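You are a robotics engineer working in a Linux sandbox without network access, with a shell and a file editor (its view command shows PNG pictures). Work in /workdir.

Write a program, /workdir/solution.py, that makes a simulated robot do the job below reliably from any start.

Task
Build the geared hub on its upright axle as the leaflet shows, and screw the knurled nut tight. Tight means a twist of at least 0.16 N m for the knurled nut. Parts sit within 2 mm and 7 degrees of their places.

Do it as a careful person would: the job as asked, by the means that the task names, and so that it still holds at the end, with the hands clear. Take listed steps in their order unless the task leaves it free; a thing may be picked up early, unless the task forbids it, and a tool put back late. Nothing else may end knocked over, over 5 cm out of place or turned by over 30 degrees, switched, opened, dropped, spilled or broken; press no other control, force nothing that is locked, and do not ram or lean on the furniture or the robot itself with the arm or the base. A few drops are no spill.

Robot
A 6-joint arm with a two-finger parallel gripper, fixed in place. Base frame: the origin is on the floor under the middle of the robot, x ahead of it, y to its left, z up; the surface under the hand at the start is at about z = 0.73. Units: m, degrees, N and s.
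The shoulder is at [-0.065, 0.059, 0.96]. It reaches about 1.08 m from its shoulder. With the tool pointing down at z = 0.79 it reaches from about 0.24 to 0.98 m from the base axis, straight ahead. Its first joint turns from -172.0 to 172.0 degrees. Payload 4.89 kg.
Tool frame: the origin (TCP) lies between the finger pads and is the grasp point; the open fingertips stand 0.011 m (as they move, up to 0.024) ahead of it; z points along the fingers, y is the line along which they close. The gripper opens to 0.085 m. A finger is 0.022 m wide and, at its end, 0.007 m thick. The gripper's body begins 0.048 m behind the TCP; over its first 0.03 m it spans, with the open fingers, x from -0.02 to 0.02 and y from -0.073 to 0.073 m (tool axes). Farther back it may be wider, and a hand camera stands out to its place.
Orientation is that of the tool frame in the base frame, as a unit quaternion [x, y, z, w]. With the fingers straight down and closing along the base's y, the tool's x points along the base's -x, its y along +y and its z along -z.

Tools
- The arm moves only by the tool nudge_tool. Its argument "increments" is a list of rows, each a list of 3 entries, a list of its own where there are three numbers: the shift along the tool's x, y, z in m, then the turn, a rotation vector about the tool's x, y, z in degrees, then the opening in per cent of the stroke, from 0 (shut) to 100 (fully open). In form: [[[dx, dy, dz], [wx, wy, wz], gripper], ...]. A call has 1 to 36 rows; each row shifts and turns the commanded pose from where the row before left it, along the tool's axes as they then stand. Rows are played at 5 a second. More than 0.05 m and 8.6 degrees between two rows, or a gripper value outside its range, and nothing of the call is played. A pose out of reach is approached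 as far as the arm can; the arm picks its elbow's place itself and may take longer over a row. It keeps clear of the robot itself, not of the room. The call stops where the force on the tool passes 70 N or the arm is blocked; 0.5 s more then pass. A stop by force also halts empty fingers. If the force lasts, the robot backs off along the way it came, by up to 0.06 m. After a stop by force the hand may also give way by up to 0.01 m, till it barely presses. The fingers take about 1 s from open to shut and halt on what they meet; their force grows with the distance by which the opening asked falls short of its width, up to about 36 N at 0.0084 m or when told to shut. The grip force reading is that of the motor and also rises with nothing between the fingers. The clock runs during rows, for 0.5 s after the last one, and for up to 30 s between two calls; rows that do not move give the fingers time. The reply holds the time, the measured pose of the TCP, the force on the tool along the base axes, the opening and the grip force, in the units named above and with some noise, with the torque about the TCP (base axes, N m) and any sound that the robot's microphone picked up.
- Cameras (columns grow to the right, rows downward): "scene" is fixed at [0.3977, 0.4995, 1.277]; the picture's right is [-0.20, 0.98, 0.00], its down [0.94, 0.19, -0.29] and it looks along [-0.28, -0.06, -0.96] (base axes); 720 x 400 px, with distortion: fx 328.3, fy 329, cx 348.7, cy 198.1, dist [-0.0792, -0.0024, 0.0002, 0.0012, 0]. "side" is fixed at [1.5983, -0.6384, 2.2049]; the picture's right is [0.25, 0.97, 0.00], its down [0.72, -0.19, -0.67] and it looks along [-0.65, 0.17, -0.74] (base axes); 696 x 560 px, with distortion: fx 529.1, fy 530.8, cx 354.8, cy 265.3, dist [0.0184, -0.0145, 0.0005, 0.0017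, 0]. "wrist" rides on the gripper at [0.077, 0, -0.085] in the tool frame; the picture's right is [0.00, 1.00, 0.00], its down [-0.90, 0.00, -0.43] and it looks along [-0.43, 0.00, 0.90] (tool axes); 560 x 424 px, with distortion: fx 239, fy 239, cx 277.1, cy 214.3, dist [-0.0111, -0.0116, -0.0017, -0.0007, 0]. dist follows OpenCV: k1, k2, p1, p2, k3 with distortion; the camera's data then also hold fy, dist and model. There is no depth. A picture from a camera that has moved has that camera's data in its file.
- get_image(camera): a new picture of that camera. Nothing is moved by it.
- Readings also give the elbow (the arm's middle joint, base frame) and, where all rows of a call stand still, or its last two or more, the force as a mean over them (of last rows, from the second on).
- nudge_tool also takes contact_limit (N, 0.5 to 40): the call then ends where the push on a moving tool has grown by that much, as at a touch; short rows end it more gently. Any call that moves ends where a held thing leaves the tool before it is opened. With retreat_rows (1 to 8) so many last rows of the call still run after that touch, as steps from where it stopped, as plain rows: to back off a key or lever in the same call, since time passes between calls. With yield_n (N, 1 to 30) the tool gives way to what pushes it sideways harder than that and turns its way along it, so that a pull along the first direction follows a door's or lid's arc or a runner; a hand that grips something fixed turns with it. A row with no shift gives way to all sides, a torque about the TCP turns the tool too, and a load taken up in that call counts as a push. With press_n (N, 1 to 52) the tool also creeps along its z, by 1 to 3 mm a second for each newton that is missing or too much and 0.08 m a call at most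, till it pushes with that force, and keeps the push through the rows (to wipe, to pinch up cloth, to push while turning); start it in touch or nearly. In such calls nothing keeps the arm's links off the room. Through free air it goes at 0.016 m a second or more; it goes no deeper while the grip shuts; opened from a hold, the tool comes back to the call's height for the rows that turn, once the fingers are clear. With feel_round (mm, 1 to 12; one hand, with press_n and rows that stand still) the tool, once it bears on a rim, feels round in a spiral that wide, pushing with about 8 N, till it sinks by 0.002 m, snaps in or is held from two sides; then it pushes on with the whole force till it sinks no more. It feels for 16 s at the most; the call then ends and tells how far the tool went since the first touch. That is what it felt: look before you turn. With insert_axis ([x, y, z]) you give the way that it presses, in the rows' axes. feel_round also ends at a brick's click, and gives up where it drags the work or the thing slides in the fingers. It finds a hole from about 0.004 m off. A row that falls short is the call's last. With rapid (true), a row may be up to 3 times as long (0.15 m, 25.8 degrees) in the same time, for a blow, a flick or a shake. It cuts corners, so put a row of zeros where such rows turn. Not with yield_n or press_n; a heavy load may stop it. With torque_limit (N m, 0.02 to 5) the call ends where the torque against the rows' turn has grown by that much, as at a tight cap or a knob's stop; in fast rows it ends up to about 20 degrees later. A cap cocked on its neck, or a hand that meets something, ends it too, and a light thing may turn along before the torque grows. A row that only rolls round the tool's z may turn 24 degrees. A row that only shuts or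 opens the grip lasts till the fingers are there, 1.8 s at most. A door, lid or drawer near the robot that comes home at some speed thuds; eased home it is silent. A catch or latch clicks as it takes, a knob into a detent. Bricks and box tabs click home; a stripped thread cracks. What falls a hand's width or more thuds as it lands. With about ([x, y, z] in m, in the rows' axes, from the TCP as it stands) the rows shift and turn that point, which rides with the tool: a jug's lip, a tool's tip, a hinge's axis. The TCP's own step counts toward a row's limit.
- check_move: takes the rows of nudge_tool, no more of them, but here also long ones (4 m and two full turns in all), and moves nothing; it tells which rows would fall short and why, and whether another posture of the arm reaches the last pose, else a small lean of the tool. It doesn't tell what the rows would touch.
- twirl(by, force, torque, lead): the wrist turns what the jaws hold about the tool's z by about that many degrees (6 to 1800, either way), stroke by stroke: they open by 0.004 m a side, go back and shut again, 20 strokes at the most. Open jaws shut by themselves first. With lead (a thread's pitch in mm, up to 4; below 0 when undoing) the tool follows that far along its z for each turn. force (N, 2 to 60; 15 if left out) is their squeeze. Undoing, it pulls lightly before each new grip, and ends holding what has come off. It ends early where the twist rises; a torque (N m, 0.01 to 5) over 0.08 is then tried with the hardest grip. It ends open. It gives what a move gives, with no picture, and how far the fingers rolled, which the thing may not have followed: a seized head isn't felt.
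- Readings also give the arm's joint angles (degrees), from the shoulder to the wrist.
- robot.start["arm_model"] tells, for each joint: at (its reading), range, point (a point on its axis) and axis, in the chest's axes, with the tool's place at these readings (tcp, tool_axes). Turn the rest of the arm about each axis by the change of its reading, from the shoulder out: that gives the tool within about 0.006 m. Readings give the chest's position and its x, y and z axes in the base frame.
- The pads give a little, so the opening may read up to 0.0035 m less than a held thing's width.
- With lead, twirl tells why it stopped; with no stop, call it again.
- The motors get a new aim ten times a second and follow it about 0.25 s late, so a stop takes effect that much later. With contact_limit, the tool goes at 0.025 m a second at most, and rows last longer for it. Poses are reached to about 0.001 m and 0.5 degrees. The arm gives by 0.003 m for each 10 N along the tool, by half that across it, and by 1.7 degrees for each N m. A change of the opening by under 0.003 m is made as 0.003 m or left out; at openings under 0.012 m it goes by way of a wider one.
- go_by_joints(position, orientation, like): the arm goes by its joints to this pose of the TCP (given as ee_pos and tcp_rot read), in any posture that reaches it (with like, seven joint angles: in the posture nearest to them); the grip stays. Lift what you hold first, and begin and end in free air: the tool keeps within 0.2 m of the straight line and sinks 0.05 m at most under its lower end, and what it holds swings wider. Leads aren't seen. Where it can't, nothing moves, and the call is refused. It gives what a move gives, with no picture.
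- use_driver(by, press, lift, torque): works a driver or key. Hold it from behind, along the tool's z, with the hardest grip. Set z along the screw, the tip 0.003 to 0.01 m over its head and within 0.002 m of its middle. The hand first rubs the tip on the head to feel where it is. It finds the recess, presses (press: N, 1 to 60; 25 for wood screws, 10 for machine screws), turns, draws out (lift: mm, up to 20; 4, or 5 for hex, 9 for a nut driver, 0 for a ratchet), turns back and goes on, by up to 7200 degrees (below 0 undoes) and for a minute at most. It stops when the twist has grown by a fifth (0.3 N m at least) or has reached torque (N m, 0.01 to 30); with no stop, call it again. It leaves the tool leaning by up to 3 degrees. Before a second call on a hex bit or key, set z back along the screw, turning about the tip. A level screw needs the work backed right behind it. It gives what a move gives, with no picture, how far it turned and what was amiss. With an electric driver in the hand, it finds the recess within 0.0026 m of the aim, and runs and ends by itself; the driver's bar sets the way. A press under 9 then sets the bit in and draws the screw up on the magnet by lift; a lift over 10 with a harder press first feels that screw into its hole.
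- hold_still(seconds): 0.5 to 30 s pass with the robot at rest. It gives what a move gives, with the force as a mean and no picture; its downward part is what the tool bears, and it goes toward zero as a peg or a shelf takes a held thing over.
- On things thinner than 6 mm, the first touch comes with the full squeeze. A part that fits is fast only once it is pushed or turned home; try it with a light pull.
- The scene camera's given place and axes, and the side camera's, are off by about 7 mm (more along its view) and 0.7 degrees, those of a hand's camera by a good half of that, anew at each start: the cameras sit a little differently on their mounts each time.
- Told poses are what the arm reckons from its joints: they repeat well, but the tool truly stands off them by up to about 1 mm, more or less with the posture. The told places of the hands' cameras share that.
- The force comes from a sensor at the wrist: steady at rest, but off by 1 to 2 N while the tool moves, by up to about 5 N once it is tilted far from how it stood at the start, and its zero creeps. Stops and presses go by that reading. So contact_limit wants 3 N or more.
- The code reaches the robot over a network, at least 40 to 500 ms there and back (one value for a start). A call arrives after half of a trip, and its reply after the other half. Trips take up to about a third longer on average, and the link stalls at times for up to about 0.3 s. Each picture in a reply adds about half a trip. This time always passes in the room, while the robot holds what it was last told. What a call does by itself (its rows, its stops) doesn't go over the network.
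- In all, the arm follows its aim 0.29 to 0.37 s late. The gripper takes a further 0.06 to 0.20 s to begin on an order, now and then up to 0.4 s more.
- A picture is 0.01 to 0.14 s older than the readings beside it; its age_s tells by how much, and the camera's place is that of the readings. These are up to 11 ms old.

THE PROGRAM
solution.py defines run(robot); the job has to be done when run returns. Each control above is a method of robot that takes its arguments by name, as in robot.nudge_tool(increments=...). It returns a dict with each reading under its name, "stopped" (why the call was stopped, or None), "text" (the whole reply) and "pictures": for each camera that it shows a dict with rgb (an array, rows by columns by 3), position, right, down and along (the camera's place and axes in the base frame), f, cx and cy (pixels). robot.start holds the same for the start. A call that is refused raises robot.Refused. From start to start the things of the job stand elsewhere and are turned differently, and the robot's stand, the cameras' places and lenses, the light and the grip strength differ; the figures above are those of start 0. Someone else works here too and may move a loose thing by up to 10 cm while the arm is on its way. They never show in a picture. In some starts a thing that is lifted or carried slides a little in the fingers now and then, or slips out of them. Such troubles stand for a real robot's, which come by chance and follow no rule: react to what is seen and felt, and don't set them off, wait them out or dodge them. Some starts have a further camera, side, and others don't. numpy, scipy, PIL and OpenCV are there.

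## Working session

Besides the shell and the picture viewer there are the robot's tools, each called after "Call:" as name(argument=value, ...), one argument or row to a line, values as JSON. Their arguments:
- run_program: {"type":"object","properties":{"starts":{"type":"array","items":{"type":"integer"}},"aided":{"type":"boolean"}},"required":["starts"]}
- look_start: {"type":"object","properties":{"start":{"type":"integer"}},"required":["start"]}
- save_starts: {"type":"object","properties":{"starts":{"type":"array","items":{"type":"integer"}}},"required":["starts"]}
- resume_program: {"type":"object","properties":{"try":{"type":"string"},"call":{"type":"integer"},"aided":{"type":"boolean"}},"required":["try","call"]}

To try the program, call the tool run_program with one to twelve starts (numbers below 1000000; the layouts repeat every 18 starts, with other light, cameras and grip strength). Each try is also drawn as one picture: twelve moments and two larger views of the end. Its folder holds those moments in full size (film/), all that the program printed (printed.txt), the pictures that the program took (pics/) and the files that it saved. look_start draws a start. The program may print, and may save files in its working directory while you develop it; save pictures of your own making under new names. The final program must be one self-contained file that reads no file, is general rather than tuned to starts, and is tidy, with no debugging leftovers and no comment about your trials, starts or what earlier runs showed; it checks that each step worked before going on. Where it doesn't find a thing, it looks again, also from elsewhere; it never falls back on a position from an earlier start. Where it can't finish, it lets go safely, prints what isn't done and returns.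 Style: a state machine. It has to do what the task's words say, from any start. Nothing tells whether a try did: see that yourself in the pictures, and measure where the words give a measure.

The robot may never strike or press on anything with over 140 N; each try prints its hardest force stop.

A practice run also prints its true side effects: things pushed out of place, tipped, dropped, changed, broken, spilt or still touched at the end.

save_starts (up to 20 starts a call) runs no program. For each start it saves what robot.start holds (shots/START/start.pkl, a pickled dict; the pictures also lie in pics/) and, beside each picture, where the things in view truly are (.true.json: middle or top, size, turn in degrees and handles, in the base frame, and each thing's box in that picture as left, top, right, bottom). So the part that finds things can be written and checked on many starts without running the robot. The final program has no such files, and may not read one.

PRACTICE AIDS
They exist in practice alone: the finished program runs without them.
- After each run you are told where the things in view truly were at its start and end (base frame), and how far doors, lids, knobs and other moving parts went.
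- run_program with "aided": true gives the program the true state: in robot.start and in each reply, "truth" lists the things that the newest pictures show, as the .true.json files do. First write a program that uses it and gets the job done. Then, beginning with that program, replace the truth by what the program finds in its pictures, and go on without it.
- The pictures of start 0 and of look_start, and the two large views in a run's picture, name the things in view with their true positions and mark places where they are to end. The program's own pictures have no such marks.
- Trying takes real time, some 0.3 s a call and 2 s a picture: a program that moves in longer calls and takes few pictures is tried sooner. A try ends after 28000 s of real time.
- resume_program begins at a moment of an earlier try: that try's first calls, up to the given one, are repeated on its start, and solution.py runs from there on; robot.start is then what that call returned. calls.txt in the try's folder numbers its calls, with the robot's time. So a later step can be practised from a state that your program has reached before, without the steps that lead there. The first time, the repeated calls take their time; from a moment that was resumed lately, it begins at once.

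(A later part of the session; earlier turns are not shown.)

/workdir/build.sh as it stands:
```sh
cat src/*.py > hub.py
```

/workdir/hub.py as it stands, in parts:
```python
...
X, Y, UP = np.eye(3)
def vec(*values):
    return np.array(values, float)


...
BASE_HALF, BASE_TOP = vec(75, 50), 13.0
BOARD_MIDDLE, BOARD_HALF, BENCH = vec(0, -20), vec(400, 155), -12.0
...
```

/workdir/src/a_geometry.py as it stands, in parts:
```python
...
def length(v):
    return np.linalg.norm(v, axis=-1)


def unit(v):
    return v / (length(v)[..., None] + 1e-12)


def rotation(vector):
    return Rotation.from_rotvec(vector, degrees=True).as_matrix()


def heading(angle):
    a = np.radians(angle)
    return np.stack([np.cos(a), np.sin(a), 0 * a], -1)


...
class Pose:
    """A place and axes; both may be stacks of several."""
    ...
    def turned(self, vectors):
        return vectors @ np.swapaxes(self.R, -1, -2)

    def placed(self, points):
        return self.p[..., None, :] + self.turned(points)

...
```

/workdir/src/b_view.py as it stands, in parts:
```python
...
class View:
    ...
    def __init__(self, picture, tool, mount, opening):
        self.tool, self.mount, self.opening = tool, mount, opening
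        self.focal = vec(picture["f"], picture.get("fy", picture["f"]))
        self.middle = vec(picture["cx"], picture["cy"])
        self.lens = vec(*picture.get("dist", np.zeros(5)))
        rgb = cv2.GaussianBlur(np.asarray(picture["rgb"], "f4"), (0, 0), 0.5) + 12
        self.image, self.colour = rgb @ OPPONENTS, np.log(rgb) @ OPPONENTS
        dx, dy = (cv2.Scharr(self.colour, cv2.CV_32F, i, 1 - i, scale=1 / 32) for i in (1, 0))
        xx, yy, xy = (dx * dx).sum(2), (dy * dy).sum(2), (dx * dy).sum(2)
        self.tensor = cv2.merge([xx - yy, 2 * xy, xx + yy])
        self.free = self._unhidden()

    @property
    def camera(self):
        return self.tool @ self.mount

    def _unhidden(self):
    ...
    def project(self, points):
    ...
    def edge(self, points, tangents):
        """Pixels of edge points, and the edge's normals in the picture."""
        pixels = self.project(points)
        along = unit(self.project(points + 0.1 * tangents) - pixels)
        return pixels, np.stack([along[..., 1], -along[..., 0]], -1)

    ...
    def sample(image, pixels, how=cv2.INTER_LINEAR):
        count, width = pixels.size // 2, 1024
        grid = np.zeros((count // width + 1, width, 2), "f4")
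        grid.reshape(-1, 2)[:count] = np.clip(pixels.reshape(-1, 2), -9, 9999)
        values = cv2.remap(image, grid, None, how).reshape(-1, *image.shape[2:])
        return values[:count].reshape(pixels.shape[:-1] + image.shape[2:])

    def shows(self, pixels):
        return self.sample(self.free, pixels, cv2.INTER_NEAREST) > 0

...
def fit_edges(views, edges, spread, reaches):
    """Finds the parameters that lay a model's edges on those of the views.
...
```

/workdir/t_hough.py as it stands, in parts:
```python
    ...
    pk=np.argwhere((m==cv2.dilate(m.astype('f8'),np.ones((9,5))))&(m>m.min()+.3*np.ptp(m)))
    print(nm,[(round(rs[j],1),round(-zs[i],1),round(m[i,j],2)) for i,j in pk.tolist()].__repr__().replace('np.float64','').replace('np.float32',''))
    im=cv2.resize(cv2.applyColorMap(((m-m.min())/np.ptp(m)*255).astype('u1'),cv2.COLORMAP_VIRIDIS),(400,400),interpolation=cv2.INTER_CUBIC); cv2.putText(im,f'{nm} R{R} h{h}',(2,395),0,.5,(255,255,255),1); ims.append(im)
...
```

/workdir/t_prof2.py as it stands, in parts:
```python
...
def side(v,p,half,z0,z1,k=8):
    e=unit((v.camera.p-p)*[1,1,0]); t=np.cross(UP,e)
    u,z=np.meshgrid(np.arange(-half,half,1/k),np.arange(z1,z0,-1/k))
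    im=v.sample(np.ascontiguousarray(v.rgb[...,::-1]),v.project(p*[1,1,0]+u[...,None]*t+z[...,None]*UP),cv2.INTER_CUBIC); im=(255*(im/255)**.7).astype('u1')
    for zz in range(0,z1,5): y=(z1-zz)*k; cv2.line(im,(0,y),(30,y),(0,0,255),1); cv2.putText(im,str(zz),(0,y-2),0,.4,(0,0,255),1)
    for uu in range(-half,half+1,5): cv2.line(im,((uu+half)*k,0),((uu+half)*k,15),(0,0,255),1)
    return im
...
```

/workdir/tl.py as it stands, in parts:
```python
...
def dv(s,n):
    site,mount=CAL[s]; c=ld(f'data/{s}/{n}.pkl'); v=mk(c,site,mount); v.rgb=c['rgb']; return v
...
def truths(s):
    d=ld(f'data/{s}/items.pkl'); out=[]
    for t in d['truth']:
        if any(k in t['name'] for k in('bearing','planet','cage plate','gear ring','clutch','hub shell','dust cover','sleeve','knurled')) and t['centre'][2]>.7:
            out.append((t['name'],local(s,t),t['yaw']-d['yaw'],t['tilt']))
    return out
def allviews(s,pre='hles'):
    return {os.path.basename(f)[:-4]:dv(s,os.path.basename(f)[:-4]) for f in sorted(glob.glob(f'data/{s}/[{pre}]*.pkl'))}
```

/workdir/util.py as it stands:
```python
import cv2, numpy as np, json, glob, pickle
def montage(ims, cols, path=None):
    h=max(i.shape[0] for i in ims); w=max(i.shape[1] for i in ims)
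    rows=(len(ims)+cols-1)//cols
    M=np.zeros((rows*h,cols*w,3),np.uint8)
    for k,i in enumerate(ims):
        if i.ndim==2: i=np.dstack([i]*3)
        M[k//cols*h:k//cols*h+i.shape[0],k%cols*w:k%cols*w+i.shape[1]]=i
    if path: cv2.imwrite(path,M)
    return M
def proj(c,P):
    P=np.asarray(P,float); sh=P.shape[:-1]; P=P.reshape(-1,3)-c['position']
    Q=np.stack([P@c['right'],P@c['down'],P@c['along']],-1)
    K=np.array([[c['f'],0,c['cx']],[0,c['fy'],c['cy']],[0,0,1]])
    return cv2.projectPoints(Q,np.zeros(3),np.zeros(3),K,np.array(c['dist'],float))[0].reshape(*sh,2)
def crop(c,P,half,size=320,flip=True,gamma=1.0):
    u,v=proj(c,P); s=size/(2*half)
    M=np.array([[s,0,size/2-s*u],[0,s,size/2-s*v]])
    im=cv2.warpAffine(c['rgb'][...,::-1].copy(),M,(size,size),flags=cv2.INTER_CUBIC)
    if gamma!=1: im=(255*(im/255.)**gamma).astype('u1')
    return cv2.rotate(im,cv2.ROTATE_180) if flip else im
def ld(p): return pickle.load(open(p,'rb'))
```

View /workdir/t.png

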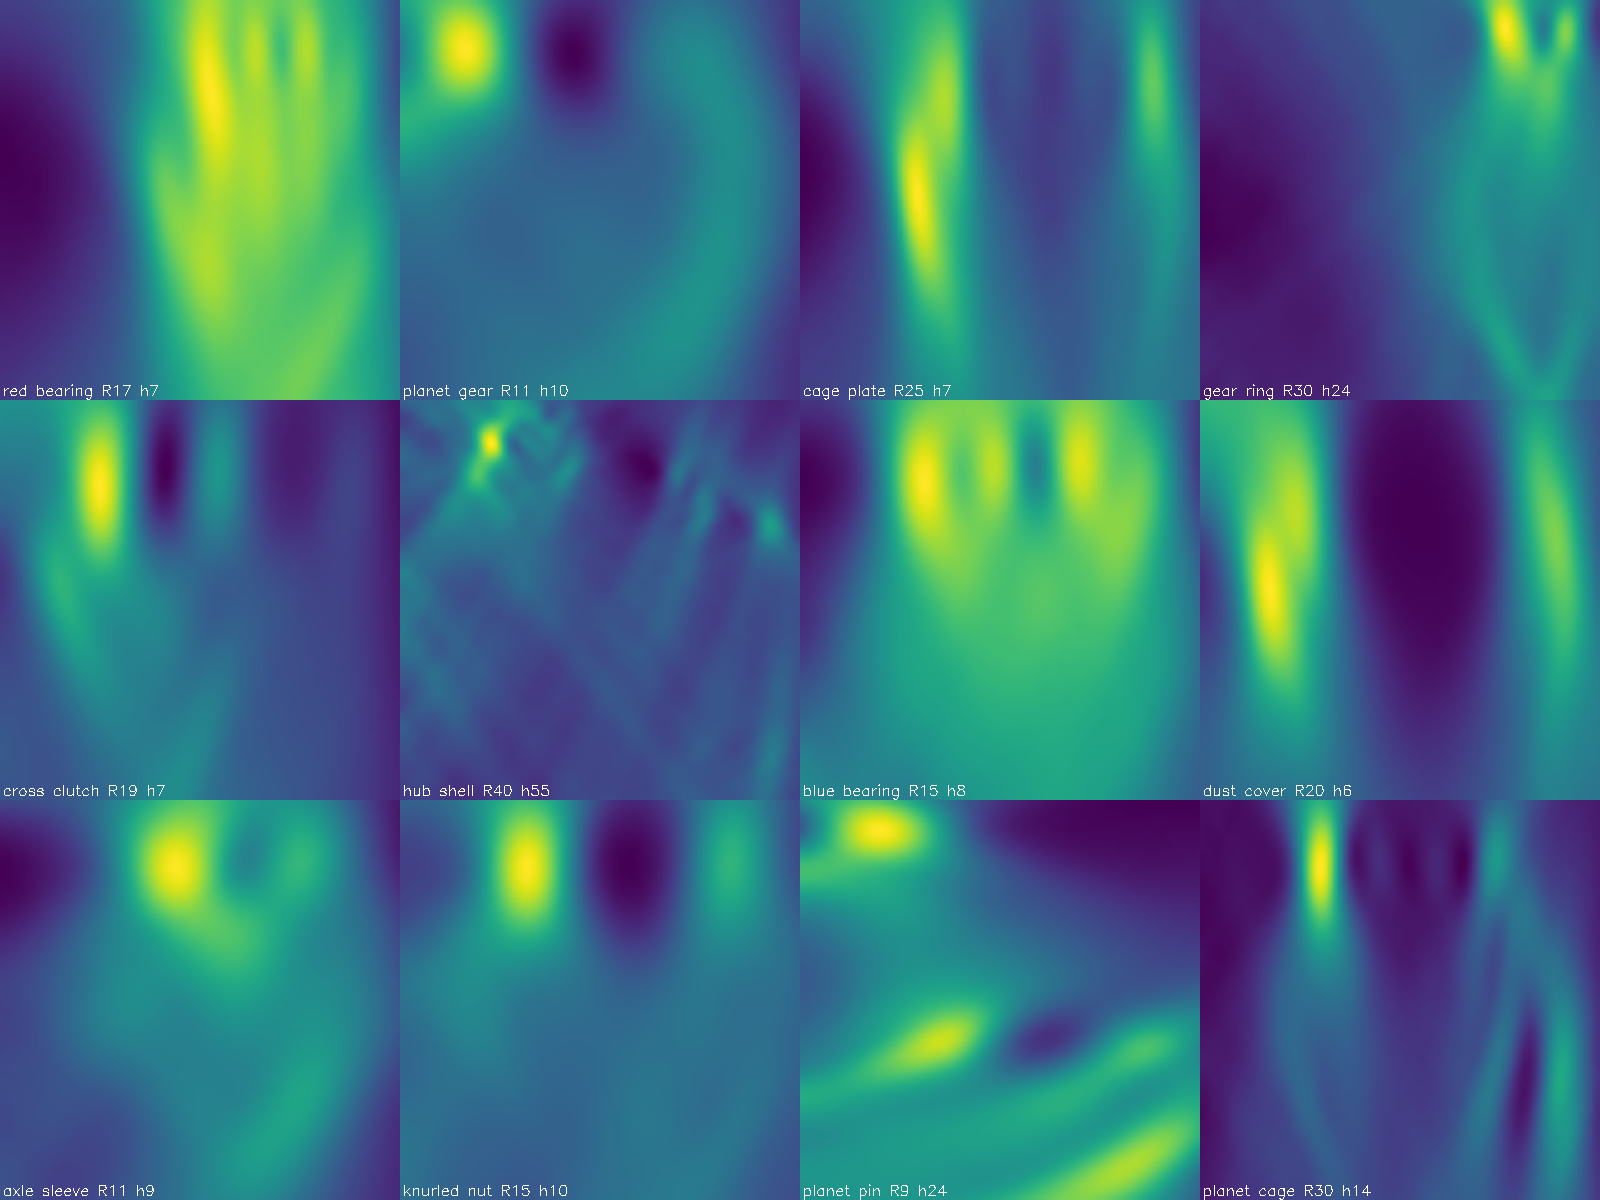

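```bash
cd /workdir && cat > src/d_parts.py <<'E'
# ---------------------------------------------------------------------------- the parts

TOP, NEAR, FAR = 90, 0, 180
PLANET_ORBIT = 16.0


def holes(radius):
    """Points and tangents on the rim of one planet hole."""
    ring = heading(np.arange(0, 360, 30))
    return PLANET_ORBIT * X + radius * ring, np.cross(UP, ring)


def arm():
    """Points and tangents on the outline of one arm of the clutch."""
    sides = [(x, y, 0) for x in (11.8, 13.2, 14.6) for y in (-2.4, 2.4)]
    return vec(*sides, (16.9, -0.7, 0), (16.9, 0.7, 0)), vec(*[X] * 6, Y, Y)


def tooth():
    """Points and tangents on the flanks of one tooth of a planet gear."""
    return vec((8, -0.75, 0), (8, 0.75, 0)), heading(vec(15, -15))


@dataclass(eq=False)
class Kind:
    """What one kind of part looks like, how it is held and where it belongs.

    Its frame lies in its middle, with z along its axis; depths count from its top.
    """
    name: str
    radius: float
    height: float
    colour: str
    face: tuple             # radius and depth at which that colour shows
    rims: list              # radius, depth and elevation of the side from which a rim shows
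    width: float            # between the fingers
    depth: float            # of the fingertips
    seat: float             # height of its underside on the axle
    walls: list = ()        # radius and depth of points on its silhouette
    fold: int = 0           # number of holes, arms or teeth
    pattern: tuple = ()     # their radius, that of the plain face, their depth, sign (holes +1)
    marks: tuple = ()       # the outline of one of them
    phase: float = 0.0      # their direction on the axle
    tilt: float = 0.0       # of the hand
    side: float = 0.0       # the part's place across the finger pads
    press: float = 0.0      # opening with which a press fit is pushed home
    count: int = 1
    rolls: bool = False

    def __post_init__(self):
        rows = []
        for radius, depth, elevation in self.rims:
            out = heading(np.linspace(0, 360, int(10 + 1.5 * radius), endpoint=False))
            up, level = heading(elevation)[[1, 0]]
            rows.append([radius * out - depth * UP, np.cross(UP, out), level * out + up * UP])
        self.plain = sum(len(row[0]) for row in rows)
        for k in range(self.fold if self.marks else 0):
            points, tangents = (m @ rotation(-360 * k / self.fold * UP) for m in self.marks)
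            rows.append([points, tangents, 0 * points + UP])
        self.points, self.tangents, self.normals = map(np.concatenate, zip(*rows))
        self.points += self.height / 2 * UP

    def circle(self, radius, depth, count):
        return radius * heading(np.arange(count) * 360 / count) + (self.height / 2 - depth) * UP

    def edges(self, pose, view, marked=False):
        """Pixels, normals and visibility of its edges, for one pose or a stack of them."""
        used, eye = slice(None if marked else self.plain), view.camera.p
        points, tangents = pose.placed(self.points[used]), pose.turned(self.tangents[used])
        visible = (unit(eye - points) * pose.turned(self.normals[used])).sum(-1) > 0.03
        if self.walls:
            radii, depths = vec(*[(s * r, d) for r, d in self.walls for s in (-1, 1)]).T[..., None]
            axis = pose.axis[..., None, :]
            across = np.cross(axis, unit(eye - pose.p)[..., None, :])
            sides = pose.p[..., None, :] + (self.height / 2 - depths) * axis + radii * unit(across)
            points = np.concatenate([points, sides], -2)
            tangents = np.concatenate([tangents, axis + 0 * sides], -2)
            visible = np.concatenate([visible, length(across + 0 * sides) > 0.3], -1)
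        return *view.edge(points, tangents), visible


RED = Kind("red bearing", 15, 7, "red", (12.2, 0),
           [(15, 0, TOP), (13.2, 0, TOP), (11.2, 0, TOP), (9.2, 0, TOP)],
           width=30, depth=7, seat=26, tilt=-25, side=-6, press=22)
CAGE = Kind("planet cage", 27.5, 14, "steel", (20.5, 0),
            [(22.4, 0, TOP), (9.5, 0, TOP), (27.5, 10, 20), (22.3, 10, NEAR)],
            width=44.5, depth=6.5, seat=33, tilt=-25, side=-6,
            fold=4, pattern=(16, 20.5, 0, 1), marks=holes(3.1))
PIN = Kind("planet pin", 2.45, 24, "steel", (0.7, 0), [(2.3, 0, TOP)],
           walls=[(2.45, d) for d in range(2, 23, 2)],
           width=4.9, depth=9, seat=39, side=-5, count=4, rolls=True)
GEAR = Kind("planet gear", 8.8, 10, "brass", (5, 0), [(2.6, 0, TOP), (8.3, 0, TOP), (8.4, 9.5, NEAR)],
            walls=[(8.6, d) for d in (2, 4, 6, 8)],
            width=15.2, depth=7.5, seat=47, side=-5, count=4, rolls=True,
            fold=16, pattern=(8.1, 5.2, 0, -1), marks=tooth())
PLATE = Kind("cage plate", 22.3, 7, "steel", (20.5, 0),
             [(22.3, 0, TOP), (9.3, 0, TOP), (22.3, 7, NEAR)],
             width=44.5, depth=5.5, seat=57, fold=4, pattern=(16, 20.5, 0, 1), marks=holes(3.1))
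RING = Kind("gear ring", 27.5, 24, "steel", (26.3, 0),
            [(27.5, 0, TOP), (23.6, 0, TOP), (27.5, 24, NEAR), (23.2, 24, FAR)],
            walls=[(27.5, d) for d in range(4, 22, 4)],
            width=54.7, depth=12, seat=37, fold=48, pattern=(24.2, 26.4, 0, -1))
CLUTCH = Kind("cross clutch", 17, 7, "steel", (7.8, 0), [(10.2, 0, TOP), (5.2, 0, TOP)],
              width=33.8, depth=5.5, seat=64, fold=4, pattern=(14, 7.8, 0, -1), marks=arm())
SHELL = Kind("hub shell", 37.5, 55, "steel", (22, 8.5),
             [(16.9, 0, TOP), (13.3, 0, TOP), (9.8, 4, TOP), (28, 8.5, TOP), (37.5, 16.5, 30),
              (37.5, 51.5, NEAR)],
             width=33.8, depth=7, seat=29.7, fold=14, pattern=(34.5, 36.3, 16.5, 1), phase=90)
BLUE = Kind("blue bearing", 13, 8, "blue", (9.2, 0),
            [(13, 0, TOP), (10.9, 0, TOP), (7.5, 0, TOP), (5.1, 0, TOP)],
            width=26, depth=5.5, seat=79, press=14)
COVER = Kind("dust cover", 18, 6, "steel", (11, 0), [(18, 0, TOP), (5.3, 0, TOP), (18, 6, NEAR)],
             width=36.1, depth=5.5, seat=87)
SLEEVE = Kind("axle sleeve", 8.4, 9, "steel", (6.8, 0), [(8.3, 0, TOP), (5.2, 0, TOP), (8.3, 9, NEAR)],
              walls=[(8.35, d) for d in (2, 4.5, 7)], width=16.7, depth=7, seat=93, rolls=True)
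NUT = Kind("knurled nut", 12.8, 10, "steel", (9, 0), [(12.7, 0, TOP), (5.1, 0, TOP), (12.7, 10, NEAR)],
           walls=[(12.7, d) for d in (3, 7)], width=25.5, depth=8, seat=102, rolls=True)
HOLDER_RADIUS, HOLDER_TOP = 7.6, 9.0
PIN_IN_HOLDER = replace(PIN, rims=PIN.rims + [(HOLDER_RADIUS, 15, 45), (HOLDER_RADIUS, 24, NEAR), (3.3, 15, NEAR)],
                        walls=PIN.walls[:6])
LEAFLET = [RED, CAGE, PIN, GEAR, PLATE, RING, CLUTCH, SHELL, BLUE, COVER, SLEEVE, NUT]


E
sh build.sh; cat >> tl.py <<'E'
KIND={k.name:k for k in getattr(hub,'LEAFLET',[])}
E
cat > t_col.py <<'E'
from tl import *
from collections import defaultdict
S=defaultdict(list); W=[]
g=np.stack(np.meshgrid(np.arange(-390,391,10),np.arange(-165,126,10),[0]),-1).reshape(-1,3).astype(float); g=g[(abs(g[:,0])>85)|(abs(g[:,1])>60)]
for s in range(18):
    V=allviews(s,'hls')
    for n,v in V.items():
        px=v.project(g); c=v.sample(v.colour,px)[v.shows(px)]
        if len(c)<20: continue
        wood=np.median(c,0); W.append(wood)
        for nm,p,yaw,tilt in truths(s):
            if tilt: continue
            k=KIND[nm]; px=v.project(Pose(p).placed(k.circle(*k.face,12)))
            if v.shows(px).all() and length(v.camera.p-p)<300: S[nm,n[:2]=='su'].append(np.median(v.sample(v.colour,px),0)-wood)
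        S['wood',n[:2]=='su']+=list(c[::40]-wood)
        px=v.project(g[g[:,1]==-165]*[1,0,0]+[0,-195,-12]); S['bench',n[:2]=='su']+=list(v.sample(v.colour,px)[v.shows(px)][::5]-wood)
print(np.percentile(W,[0,5,50,95,100],axis=0).T)
for k in sorted(S): print(k,len(S[k]),*np.percentile(S[k],[1,10,50,90,99],axis=0).T)
E
python3 t_col.py
```

```text
[[ 4.51  4.78  5.03  5.23  5.36]
 [ 0.41  0.44  0.56  0.66  0.7 ]
 [-0.12 -0.11 -0.08 -0.06 -0.04]]
('axle sleeve', False) 111 [-0.69 -0.63 -0.2   0.08  0.24] [-0.46 -0.43 -0.39 -0.35 -0.33] [0.06 0.06 0.07 0.08 0.08]
('axle sleeve', True) 23 [-0.09 -0.07  0.22  0.43  0.49] [-0.53 -0.48 -0.41 -0.35 -0.3 ] [0.06 0.06 0.07 0.08 0.09]
('bench', False) 1790 [-0.88 -0.47 -0.01  0.18  0.27] [-0.55 -0.52 -0.48 -0.44 -0.37] [0.01 0.02 0.03 0.04 0.07]
('bench', True) 865 [-0.55 -0.19  0.07  0.16  0.24] [-0.53 -0.49 -0.46 -0.43  0.01] [-0.07  0.02  0.03  0.04  0.07]
('blue bearing', False) 94 [-0.84 -0.61 -0.27  0.06  0.14] [-1.41 -1.31 -1.1  -0.95 -0.86] [0.13 0.14 0.15 0.17 0.19]
('blue bearing', True) 20 [-0.37 -0.25 -0.16  0.08  0.16] [-1.14 -1.1  -0.96 -0.83 -0.77] [0.13 0.13 0.15 0.17 0.17]
('cage plate', False) 66 [-1.04 -0.84 -0.56 -0.12  0.1 ] [-0.57 -0.54 -0.47 -0.38 -0.36] [0.06 0.07 0.08 0.09 0.09]
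('cage plate', True) 54 [-0.76 -0.67 -0.51 -0.17 -0.14] [-0.53 -0.52 -0.49 -0.42 -0.41] [0.07 0.07 0.09 0.1  0.1 ]
('cross clutch', False) 76 [-0.21  0.07  0.3   0.47  0.56] [-0.55 -0.53 -0.44 -0.4  -0.37] [0.04 0.05 0.06 0.07 0.09]
('cross clutch', True) 18 [0.27 0.3  0.33 0.37 0.39] [-0.5  -0.49 -0.48 -0.47 -0.46] [0.06 0.06 0.07 0.07 0.07]
('dust cover', False) 137 [-1.27 -0.97 -0.67 -0.32 -0.17] [-0.5  -0.49 -0.47 -0.44 -0.4 ] [0.06 0.07 0.07 0.08 0.09]
('dust cover', True) 61 [-0.98 -0.89 -0.54 -0.5  -0.48] [-0.49 -0.48 -0.45 -0.43 -0.35] [0.06 0.07 0.07 0.08 0.09]
('gear ring', False) 54 [-0.54 -0.38 -0.07  0.22  0.51] [-0.5  -0.48 -0.43 -0.39 -0.36] [0.04 0.06 0.07 0.08 0.09]
('gear ring', True) 22 [-0.38 -0.09  0.24  0.31  0.41] [-0.49 -0.48 -0.43 -0.41 -0.36] [0.05 0.06 0.07 0.08 0.08]
('hub shell', False) 53 [-0.71 -0.48 -0.03  0.42  0.56] [-0.55 -0.54 -0.48 -0.41 -0.39] [0.05 0.06 0.06 0.07 0.08]
('hub shell', True) 29 [0.22 0.25 0.55 0.69 0.87] [-0.59 -0.57 -0.52 -0.47 -0.42] [0.05 0.06 0.06 0.08 0.09]
('knurled nut', False) 110 [-0.33 -0.15  0.06  0.41  0.55] [-0.61 -0.53 -0.44 -0.4  -0.38] [0.05 0.05 0.06 0.07 0.1 ]
('knurled nut', True) 32 [-0.5  -0.02  0.36  0.52  0.59] [-0.61 -0.57 -0.46 -0.42 -0.38] [0.05 0.06 0.07 0.09 0.1 ]
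('planet cage', False) 64 [-0.67 -0.42  0.03  0.4   0.58] [-0.53 -0.53 -0.49 -0.43 -0.38] [0.05 0.06 0.07 0.08 0.09]
('planet cage', True) 21 [-0.54  0.15  0.33  0.42  0.51] [-0.54 -0.52 -0.49 -0.44 -0.41] [0.06 0.06 0.07 0.08 0.08]
('planet gear', False) 493 [-0.94 -0.55 -0.28  0.24  0.62] [-0.5   0.04  0.47  0.56  0.59] [-0.2  -0.19 -0.17 -0.13  0.04]
('planet gear', True) 95 [-0.63 -0.32  0.07  0.45  0.55] [-0.62 -0.52  0.24  0.49  0.51] [-0.18 -0.17 -0.15  0.07  0.1 ]
('planet pin', False) 569 [-0.59 -0.28  0.13  0.46  0.58] [-0.6  -0.53 -0.42 -0.31 -0.23] [0.05 0.05 0.07 0.08 0.09]
('planet pin', True) 90 [0.08 0.23 0.33 0.4  0.43] [-0.56 -0.49 -0.44 -0.38 -0.36] [0.04 0.05 0.07 0.08 0.1 ]
('red bearing', False) 72 [-0.61 -0.52 -0.22 -0.01  0.17] [-0.16 -0.12  0.06  0.34  0.44] [0.21 0.23 0.29 0.39 0.44]
('red bearing', True) 18 [-0.1  -0.05  0.01  0.07  0.09] [-0.08 -0.06 -0.01  0.08  0.09] [0.22 0.23 0.25 0.27 0.29]
('wood', False) 9169 [-1.32 -0.46  0.01  0.2   0.4 ] [-0.52 -0.1  -0.    0.07  0.17] [-0.05 -0.01 -0.    0.03  0.09]
('wood', True) 3419 [-1.2  -0.47 -0.    0.16  0.35] [-0.51 -0.09  0.    0.07  0.12] [-0.03 -0.01 -0.    0.03  0.08]
```

```bash
cd /workdir && cat > src/e_search.py <<'E'
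# ---------------------------------------------------------------------------- finding parts

# warmth and blush against the board's wood, with their spreads
COLOURS = {"steel": (-0.47, 0.07, 0.17, 0.07), "brass": (0.48, -0.17, 0.3, 0.08),
           "blue": (-1.15, 0.15, 0.3, 0.1), "red": (0.1, 0.32, 0.35, 0.1)}
STAND_TOP = 8.0
WORK_AREA = vec(-445, -215), vec(500, 165)
SIGHT = 340.0


@dataclass(eq=False)
class Part:
    kind: Kind
    pose: Pose
    score: float = 0.0


def grid(low, high, step):
    xs, ys = (np.arange(a, b + 1e-6, step) for a, b in zip(low[:2], high[:2]))
    return np.stack(np.meshgrid(xs, ys, [0.0]), -1).reshape(-1, 3)


def ground(points):
    """Height of the base plate, the board or the bench under these points."""
    on_base = (abs(points[..., :2]) < BASE_HALF).all(-1)
    on_board = (abs(points[..., :2] - BOARD_MIDDLE) < BOARD_HALF).all(-1)
    return np.where(on_base, BASE_TOP, np.where(on_board, 0.0, BENCH))


def colour_map(view, name):
    """How well each pixel near an edge matches one of the parts' colours."""
    if name not in view.matches:
        pixels = view.project(grid(BOARD_MIDDLE - BOARD_HALF, BOARD_MIDDLE + BOARD_HALF, 12))
        board = view.sample(view.colour, pixels)[view.shows(pixels)]
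        wood = np.median(np.r_[board[board[:, 1] > 0.3], [[5, 0.56, -0.08]] * 9], 0)
        off = (view.colour[..., 1:] - wood[1:] - COLOURS[name][:2]) / COLOURS[name][2:]
        match = 1 / (1 + (off ** 2).sum(-1) ** 2 / 4)
        if name == "brass":
            match = np.maximum(match, 0.7 * (view.image[..., 0] + view.image[..., 1] / 2 > 245))
        busy = cv2.dilate(cv2.blur(view.tensor[..., 2], (3, 3)), np.ones((17, 17))) > 0.03 ** 2
        view.matches[name] = (match * busy).astype("f4")
    return view.matches[name]


def mean_over(views, poses, measure):
    """Mean of measure(poses, view), which gives values and visibility, over all views."""
    total, count = np.zeros((2, len(poses.p)))
    for view in views:
        near = (length(poses.p - view.camera.p) < SIGHT) & view.shows(view.project(poses.p))
        for batch in np.array_split(np.flatnonzero(near), near.sum() // 4000 + 1):
            if len(batch):
                values, visible = measure(poses[batch], view)
                total[batch] += (values * visible).mean(-1)
                count[batch] += visible.mean(-1)
    return total / np.maximum(count + 0.03, 0.3)


def colour_evidence(kind, poses, views):
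    face = kind.circle(*kind.face, 6)
    core = np.linspace(-0.3, 0.3, 6)[:, None] * kind.height * UP

    def measure(some, view):
        lying = (some.lean > 75)[:, None, None]
        pixels = view.project(some.placed(np.where(lying, core, face) if lying.any() else face))
        return view.sample(colour_map(view, kind.colour), pixels), view.shows(pixels)

    return mean_over(views, poses, measure)


def edge_evidence(kind, poses, views, marked=False):
    def measure(some, view):
        pixels, normals, visible = kind.edges(some, view, marked)
        a, b, energy = np.moveaxis(view.sample(view.tensor, pixels), -1, 0)
        u, v = normals[..., 0], normals[..., 1]
        return (a * (u * u - v * v) + 2 * b * u * v) / (energy + 0.025 ** 2), visible & view.shows(pixels)

    return mean_over(views, poses, measure)


def evidence(kind, poses, views, marked=False):
    """From 0 to 1: how well the views bear out this kind of part at each pose."""
    return edge_evidence(kind, poses, views, marked) * np.sqrt(colour_evidence(kind, poses, views))


def resting_poses(kind, low, high, step):
    """The ways it can rest in an area: flat, on a stand, against a step, or on its side."""
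    places = grid(low, high, step)
    places[:, 2] = ground(places)
    upright = np.broadcast_to(np.eye(3), (len(places), 3, 3))
    if kind is PIN_IN_HOLDER:
        return [Pose(places + kind.height / 2 * UP, upright)]
    poses = [Pose(places + (lift + kind.height / 2) * UP, upright)
             for lift in ([0, STAND_TOP] if kind.on_stand else [0])]
    centres, axes = [], []
    for middle, half, floor, rise in ((BOARD_MIDDLE, BOARD_HALF, BENCH, -BENCH), (0, BASE_HALF, 0, BASE_TOP)):
        for out in heading(np.arange(0, 360, 90)):
            along = np.cross(UP, out)
            span = abs(along[:2]) @ half
            edge = np.r_[middle + out[:2] * half, floor] + np.arange(-span, span, step)[:, None] * along
            for lean in range(14, 70, 6):
                R, (cos, sin, _) = rotation(lean * along), heading(lean)
                foot = min(rise * cos / sin, 2 * kind.radius * cos) * out
                centres.append(edge + foot + R @ (kind.height / 2 * UP - kind.radius * out))
                axes.append(np.broadcast_to(R, (len(edge), 3, 3)))
    leaning = Pose(np.concatenate(centres), np.concatenate(axes))
    poses.append(leaning[((leaning.p[:, :2] > low[:2]) & (leaning.p[:, :2] < high[:2])).all(1)])
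    return poses


def lying_poses(kind, views, low, high, step):
    places = grid(low, high, step)
    places[:, 2] = ground(places) + kind.width / 2

    def measure(some, view):
        pixels = view.project(some.p[:, None])
        return view.sample(colour_map(view, kind.colour), pixels), view.shows(pixels)

    places = places[mean_over(views, Pose(places, np.broadcast_to(np.eye(3), (len(places), 3, 3))), measure) > 0.5]
    axes = rotation(90 * heading(np.arange(0, 360, 12)))
    return Pose(np.repeat(places, len(axes), 0), np.tile(axes, (len(places), 1, 1)))


def climb(kind, pose, views, spread, marked=False):
    """The pose nearby that has the best evidence; spread holds three shifts and three turns."""
    dice = np.random.default_rng(0)
    for scale in (1.0, 0.6, 0.35, 0.2):
        steps = dice.normal(size=(120, 6)) * spread * scale
        steps[0] = 0
        poses = Pose(pose.p + steps[:, :3], rotation(steps[:, 3:]) @ pose.R)
        scores = evidence(kind, poses, views, marked)
        pose = poses[scores.argmax()]
    return Part(kind, pose, scores.max())


def candidates(kind, views, low, high, step, lying):
    """The best few poses of a kind in an area, well apart from each other."""
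    sets = resting_poses(kind, low, high, step) if kind is not PIN else []
    if lying and kind.rolls and kind is not PIN_IN_HOLDER:
        sets.append(lying_poses(kind, views, low, high, step))
    found = []
    for poses in sets:
        poses = poses[colour_evidence(kind, poses, views) > 0.4]
        scores = evidence(kind, poses, views)
        for _ in range(kind.count + 3):
            if len(scores) and scores.max() > 0.2:
                pose = poses[scores.argmax()]
                scores[length(poses.p - pose.p) < kind.radius + 5] = 0
                spread = vec(1, 1, 0, 0, 0, 0) if pose.lean < 1 else vec(1, 1, 0, 0, 0, 4) if pose.lean > 89 else vec(1, 1, 0.5, 2, 2, 0)
                found.append(climb(kind, pose, views, spread))
    return found


def with_spin(kind, pose, views):
    """The pose turned about its axis, so that x points at one of its holes, arms or teeth."""
    if not kind.fold:
        return pose
    radius, plain, depth, sign = kind.pattern
    count = max(96, 6 * kind.fold)
    wave, total = np.exp(2j * np.pi * kind.fold * np.arange(count) / count), 0
    for view in views:
        rings = [view.project(pose.placed(kind.circle(r, depth, count))) for r in (radius, plain)]
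        seen = view.shows(rings[0]) & view.shows(rings[1])
        if seen.any():
            odd = np.sqrt(length(view.sample(view.colour, rings[0]) - view.sample(view.colour, rings[1])))
            total += sign * ((odd - odd[seen].mean()) * wave)[seen].sum()
    return Pose(pose.p, pose.R @ rotation(np.degrees(np.angle(total)) / kind.fold * UP))


def refine(kind, pose, views, spread, reaches=(2.5, 1.5, 1.0), axes=np.eye(3)):
    """The pose fitted to the edges, and the share of them that match.

    Spread holds how far it may be off: three shifts and two leans along axes, and its spin.
    """
    def moved(x):
        return Pose(pose.p + axes @ x[:3], rotation(axes[:, :2] @ x[3:5]) @ pose.R @ rotation(x[5] * UP))

    x, match = fit_edges(views, lambda x, view: kind.edges(moved(x), view, True), np.add(spread, 1e-3), reaches)
    return moved(x), match


E
python3 - <<'E'
s=open('/workdir/src/d_parts.py').read()
s=s.replace("    rolls: bool = False\n","    on_stand: bool = False\n    rolls: bool = False\n")
s=s.replace("side=-6, press=22)","side=-6, press=22, on_stand=True)")
s=s.replace("seat=57, fold=4,","seat=57, on_stand=True,\n             fold=4,")
s=s.replace("seat=64, fold=4,","seat=64, on_stand=True,\n              fold=4,")
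s=s.replace("seat=87)","seat=87, on_stand=True)")
open('/workdir/src/d_parts.py','w').write(s)
s=open('/workdir/src/b_view.py').read()
s=s.replace("        self.free = self._unhidden()\n","        self.free, self.matches = self._unhidden(), {}\n")
open('/workdir/src/b_view.py','w').write(s)
E
sh build.sh; cat > t_det.py <<'E'
from tl import *
from multiprocessing import Pool
cv2.setNumThreads(1)
def job(s):
    V=[dv(s,f'sur{k}') for k in range(8)]; t0=time.time(); out=[]
    for k in LEAFLET:
        k=PIN_IN_HOLDER if k is PIN else k
        for p in candidates(k,V,*WORK_AREA,2.0,k is GEAR):
            P=Pose(p.pose.p[None],p.pose.R[None])
            sp=with_spin(k,p.pose,V); S=Pose(sp.p[None],sp.R[None])
            out.append((k.name,p.pose.p,p.pose.R,p.score,colour_evidence(k,P,V)[0],evidence(k,S,V,True)[0]))
    return out,time.time()-t0
if __name__=='__main__':
    R=Pool(2).map(job,range(18)); pickle.dump(R,open('det.pkl','wb')); print([round(t) for _,t in R])
E
cat > t_det2.py <<'E'
from tl import *
from collections import defaultdict
R=ld('det.pkl'); T=defaultdict(list); F=defaultdict(list)
for s,(out,_) in enumerate(R):
    tr=truths(s)
    for nm,p,yaw,tilt in tr:
        c=[o for o in out if o[0]==nm and length(o[1]-p)<8]
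        if not c: print('missed',s,nm,p,tilt); continue
        b=max(c,key=lambda o:o[3]); lean=Pose(b[1],b[2]).lean; T[nm].append((b[3],b[5],length(b[1]-p)))
        if tilt%180 or lean>1 or length(b[1]-p)>2.5: print(s,nm,p,tilt,'->',b[1]-p,round(lean),[(round(o[3],2),round(Pose(o[1],o[2]).lean)) for o in c].__repr__().replace('np.float64',''))
    for o in out:
        if not any(nm==o[0] and length(o[1]-p)<15 for nm,p,_,_ in tr):
            near=min(tr,key=lambda t:length((t[1]-o[1])[:2])); d=length((near[1]-o[1])[:2])
            F[o[0]].append((round(float(o[3]),2),s,near[0].split()[-1] if d<KIND[near[0]].radius+KIND[o[0]].radius else tuple(o[1][:2].round().astype(int).tolist())))
for nm in T:
    f=sorted(F[nm],key=lambda x:-x[0])
    print(nm,'true',np.percentile(T[nm],[0,20,50,100],axis=0).T.ravel(),'\n    on parts',[x for x in f if isinstance(x[2],str)][:5],'\n    free',[x for x in f if not isinstance(x[2],str)][:4])
E
export OMP_NUM_THREADS=1 OPENBLAS_NUM_THREADS=1; time python3 t_det.py && python3 t_det2.py
```

```text
[28, 25, 28, 27, 27, 30, 33, 28, 34, 26, 28, 27, 31, 27, 24, 29, 36, 35]
0 planet cage [-234. -180.    5.] 25 -> [0.89 1.86 1.81] 24 [((0.78), 24)]
0 planet gear [ 276. -184.   -4.] 36 -> [-0.55  2.2   1.39] 56 [((0.36), 0), ((0.79), 56), ((0.56), 90)]
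1 planet gear [ 331. -188.   -7.] 0 -> [-0.17  2.02  1.6 ] 11 [((0.64), 0), ((0.73), 11), ((0.41), 90)]
missed 2 knurled nut [ 326. -181.    0.] 47
4 planet cage [-246. -186.    3.] 19 -> [0.19 0.7  0.03] 16 [((0.77), 16)]
5 planet cage [-223. -180.    5.] 24 -> [0.7  1.22 0.06] 22 [((0.77), 22)]
missed 5 planet gear [ 212. -148.    5.] 0
missed 5 gear ring [-414.   -9.    8.] 19
missed 6 gear ring [-164. -183.   10.] 23
6 blue bearing [ 111. -186.   -2.] 33 -> [ 0.22  0.2  -0.43] 33 [((0.72), 33)]
8 planet gear [ 161. -191.   -4.] 90 -> [ 0.03  0.79 -0.4 ] 90 [((0.55), 0), ((0.69), 90)]
9 planet gear [  -6.26 -182.68   -4.  ] 90 -> [0.26 2.01 1.42] 58 [((0.45), 0), ((0.82), 58), ((0.51), 90)]
9 gear ring [-107.37 -186.22    8.  ] 20 -> [0.55 0.52 1.89] 20 [((0.72), 20)]
10 planet gear [ 275. -187.   -7.] 0 -> [-0.11  1.01  1.51] 7 [((0.6), 0), ((0.6), 7), ((0.36), 90)]
10 blue bearing [ 356. -182.   -1.] 41 -> [ 0.55 -0.44 -0.44] 38 [((0.5), 38)]
12 planet gear [ 264. -180.   -4.] 90 -> [ 0.47 -0.97 -3.  ] 0 [((0.45), 0), ((0.36), 90)]
missed 16 planet gear [304.87  20.96   5.  ] 0
missed 16 planet gear [280.83  -4.49   5.  ] 0
missed 17 planet cage [-270.  144.    4.] 21
missed 17 blue bearing [  97. -180.    0.] 50
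red bearing true [0.74 0.83 0.86 0.91 0.74 0.83 0.86 0.91 0.51 0.6  0.68 1.15] 
    on parts [] 
    free []
planet cage true [0.77 0.87 0.88 0.93 0.61 0.82 0.86 0.91 0.15 0.47 0.76 2.75] 
    on parts [(0.84, 6, 'nut'), (0.82, 3, 'bearing'), (0.81, 17, 'ring'), (0.79, 1, 'gear'), (0.76, 7, 'plate')] 
    free [(0.9, 12, (215, 130)), (0.9, 13, (-109, 130)), (0.89, 6, (102, 131)), (0.89, 11, (192, 130))]
planet gear true [0.4  0.63 0.72 0.85 0.08 0.25 0.28 0.79 0.1  0.29 0.46 3.19] 
    on parts [(0.5, 4, 'shell'), (0.49, 6, 'shell'), (0.48, 17, 'shell'), (0.47, 16, 'pin'), (0.47, 17, 'shell')] 
    free [(0.52, 17, (205, 163)), (0.47, 0, (203, 166)), (0.39, 11, (244, 165)), (0.36, 8, (42, -159))]
cage plate true [0.8  0.81 0.86 0.91 0.77 0.79 0.83 0.91 0.5  0.53 0.58 1.28] 
    on parts [(0.91, 14, 'cage'), (0.9, 3, 'cage'), (0.9, 10, 'cage'), (0.9, 13, 'cage'), (0.89, 10, 'cage')] 
    free [(0.9, 11, (32, 134)), (0.89, 0, (-107, 134)), (0.89, 1, (-245, -173)), (0.89, 4, (73, -174))]
gear ring true [0.72 0.75 0.8  0.9  0.72 0.74 0.81 0.9  0.2  0.34 0.6  2.03] 
    on parts [(0.75, 0, 'gear'), (0.72, 4, 'gear'), (0.47, 0, 'shell'), (0.47, 13, 'shell'), (0.46, 4, 'shell')] 
    free [(0.77, 6, (-219, -178)), (0.76, 12, (-111, -178)), (0.75, 1, (-108, -178)), (0.75, 3, (-116, -178))]
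cross clutch true [0.64 0.66 0.67 0.7  0.7  0.74 0.75 0.78 0.5  0.56 0.63 1.19] 
    on parts [(0.89, 1, 'sleeve'), (0.89, 12, 'shell'), (0.87, 2, 'sleeve'), (0.87, 14, 'sleeve'), (0.86, 0, 'sleeve')] 
    free [(0.8, 1, (-397, 105)), (0.78, 17, (134, 138)), (0.77, 12, (-397, -121)), (0.77, 16, (-397, -93))]
hub shell true [0.71 0.77 0.79 0.84 0.71 0.77 0.78 0.84 0.55 0.71 0.99 2.3 ] 
    on parts [(0.81, 10, 'nut'), (0.71, 9, 'gear'), (0.63, 3, 'nut'), (0.63, 16, 'cage'), (0.56, 12, 'nut')] 
    free [(0.82, 2, (91, 146)), (0.81, 9, (-36, 144)), (0.78, 15, (-30, 144)), (0.77, 0, (-33, 143))]
blue bearing true [0.5  0.87 0.91 0.96 0.5  0.87 0.91 0.96 0.09 0.21 0.5  0.83] 
    on parts [] 
    free []
dust cover true [0.88 0.89 0.9  0.91 0.88 0.89 0.9  0.91 0.12 0.26 0.44 0.94] 
    on parts [(0.71, 15, 'shell'), (0.68, 15, 'shell'), (0.6, 8, 'shell'), (0.56, 10, 'shell'), (0.55, 1, 'shell')] 
    free [(0.9, 0, (29, 135)), (0.9, 1, (30, 135)), (0.9, 7, (29, 135)), (0.9, 8, (-27, 135))]
axle sleeve true [0.79 0.84 0.87 0.92 0.79 0.84 0.87 0.92 0.52 0.6  0.73 1.88] 
    on parts [(0.8, 0, 'bearing'), (0.77, 15, 'bearing'), (0.76, 7, 'bearing'), (0.69, 3, 'bearing'), (0.68, 11, 'bearing')] 
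    free [(0.71, 17, (141, 144)), (0.71, 17, (169, 144)), (0.71, 17, (-192, 144)), (0.7, 17, (155, 144))]
knurled nut true [0.71 0.79 0.88 0.93 0.71 0.79 0.88 0.93 0.17 0.24 0.41 1.55] 
    on parts [(0.71, 9, 'ring'), (0.71, 10, 'shell'), (0.7, 15, 'shell'), (0.7, 17, 'cage'), (0.64, 0, 'bearing')] 
    free [(0.82, 17, (-129, 142)), (0.81, 17, (-4, 142)), (0.78, 17, (137, 141)), (0.77, 5, (126, -179))]
planet pin true [0.46 0.54 0.57 0.64 0.46 0.54 0.57 0.64 0.02 0.23 0.4  1.28] 
    on parts [(0.45, 7, 'bearing'), (0.45, 15, 'gear'), (0.45, 17, 'sleeve'), (0.44, 0, 'sleeve'), (0.43, 2, 'sleeve')] 
    free [(0.31, 3, (1, -1)), (0.3, 8, (0, 1)), (0.3, 16, (1, -1)), (0.29, 6, (3, -1))]
real	4m38.940s
user	8m9.214s
sys	0m27.884s
```

```bash
cd /workdir && cat >> tl.py <<'E'
def draw(v,kind,pose,half=40,size=300,marked=True,text=''):
    px,n,vis=kind.edges(pose,v,marked); c=v.project(pose.p); s=size/(2*half)
    M=np.array([[s,0,size/2-s*c[0]],[0,s,size/2-s*c[1]]]); im=cv2.warpAffine(np.ascontiguousarray(v.rgb[...,::-1]),M,(size,size),flags=cv2.INTER_CUBIC)
    im=(255*(im/255.)**.75).astype('u1')
    for q,o in zip(px[vis],v.shows(px)[vis]): cv2.circle(im,tuple(((q*s+M[:,2])*8).round().astype(int).tolist()),8,(0,255,0) if o else (0,0,255),-1,cv2.LINE_AA,3)
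    cv2.putText(im,text,(2,12),0,.45,(0,0,255),1); return im
E
cat > t_dbg.py <<'E'
from tl import *
R=ld('det.pkl'); ims=[]
for s,nm,xy in ((12,'planet cage',(215,130)),(0,'dust cover',(29,135)),(17,'knurled nut',(-129,142)),(17,'axle sleeve',(141,144))):
    o=min([o for o in R[s][0] if o[0]==nm],key=lambda o:length(o[1][:2]-xy)); P=Pose(o[1],o[2]); print(o[1],P.lean,o[3:])
    for k in range(8):
        v=dv(s,f'sur{k}')
        if v.shows(v.project(P.p[None]))[0]: ims.append(draw(v,KIND[nm],P,text='%d %d %.2f'%(s,k,edge_evidence(KIND[nm],Pose(P.p[None],P.R[None]),[v])[0])))
montage(ims,6,'t.png')
E
python3 t_dbg.py
```

```text
[215.31 129.97  14.45] 59.58962766729569 (np.float64(0.8973235518494665), np.float64(0.9601354305380084), np.float64(0.8526713857760531))
[ 28.92 135.28   4.61] 59.823332292465665 (np.float64(0.8964291946287565), np.float64(0.9616478835002031), np.float64(0.8964291946287565))
[-129.41  142.12    1.95] 55.9298327325485 (np.float64(0.8194815287669824), np.float64(0.9722100568495518), np.float64(0.8194815287669824))
[141.11 143.59  -1.12] 56.02625291248933 (np.float64(0.7108606858468689), np.float64(0.9596324612941649), np.float64(0.7108606858468689))
```

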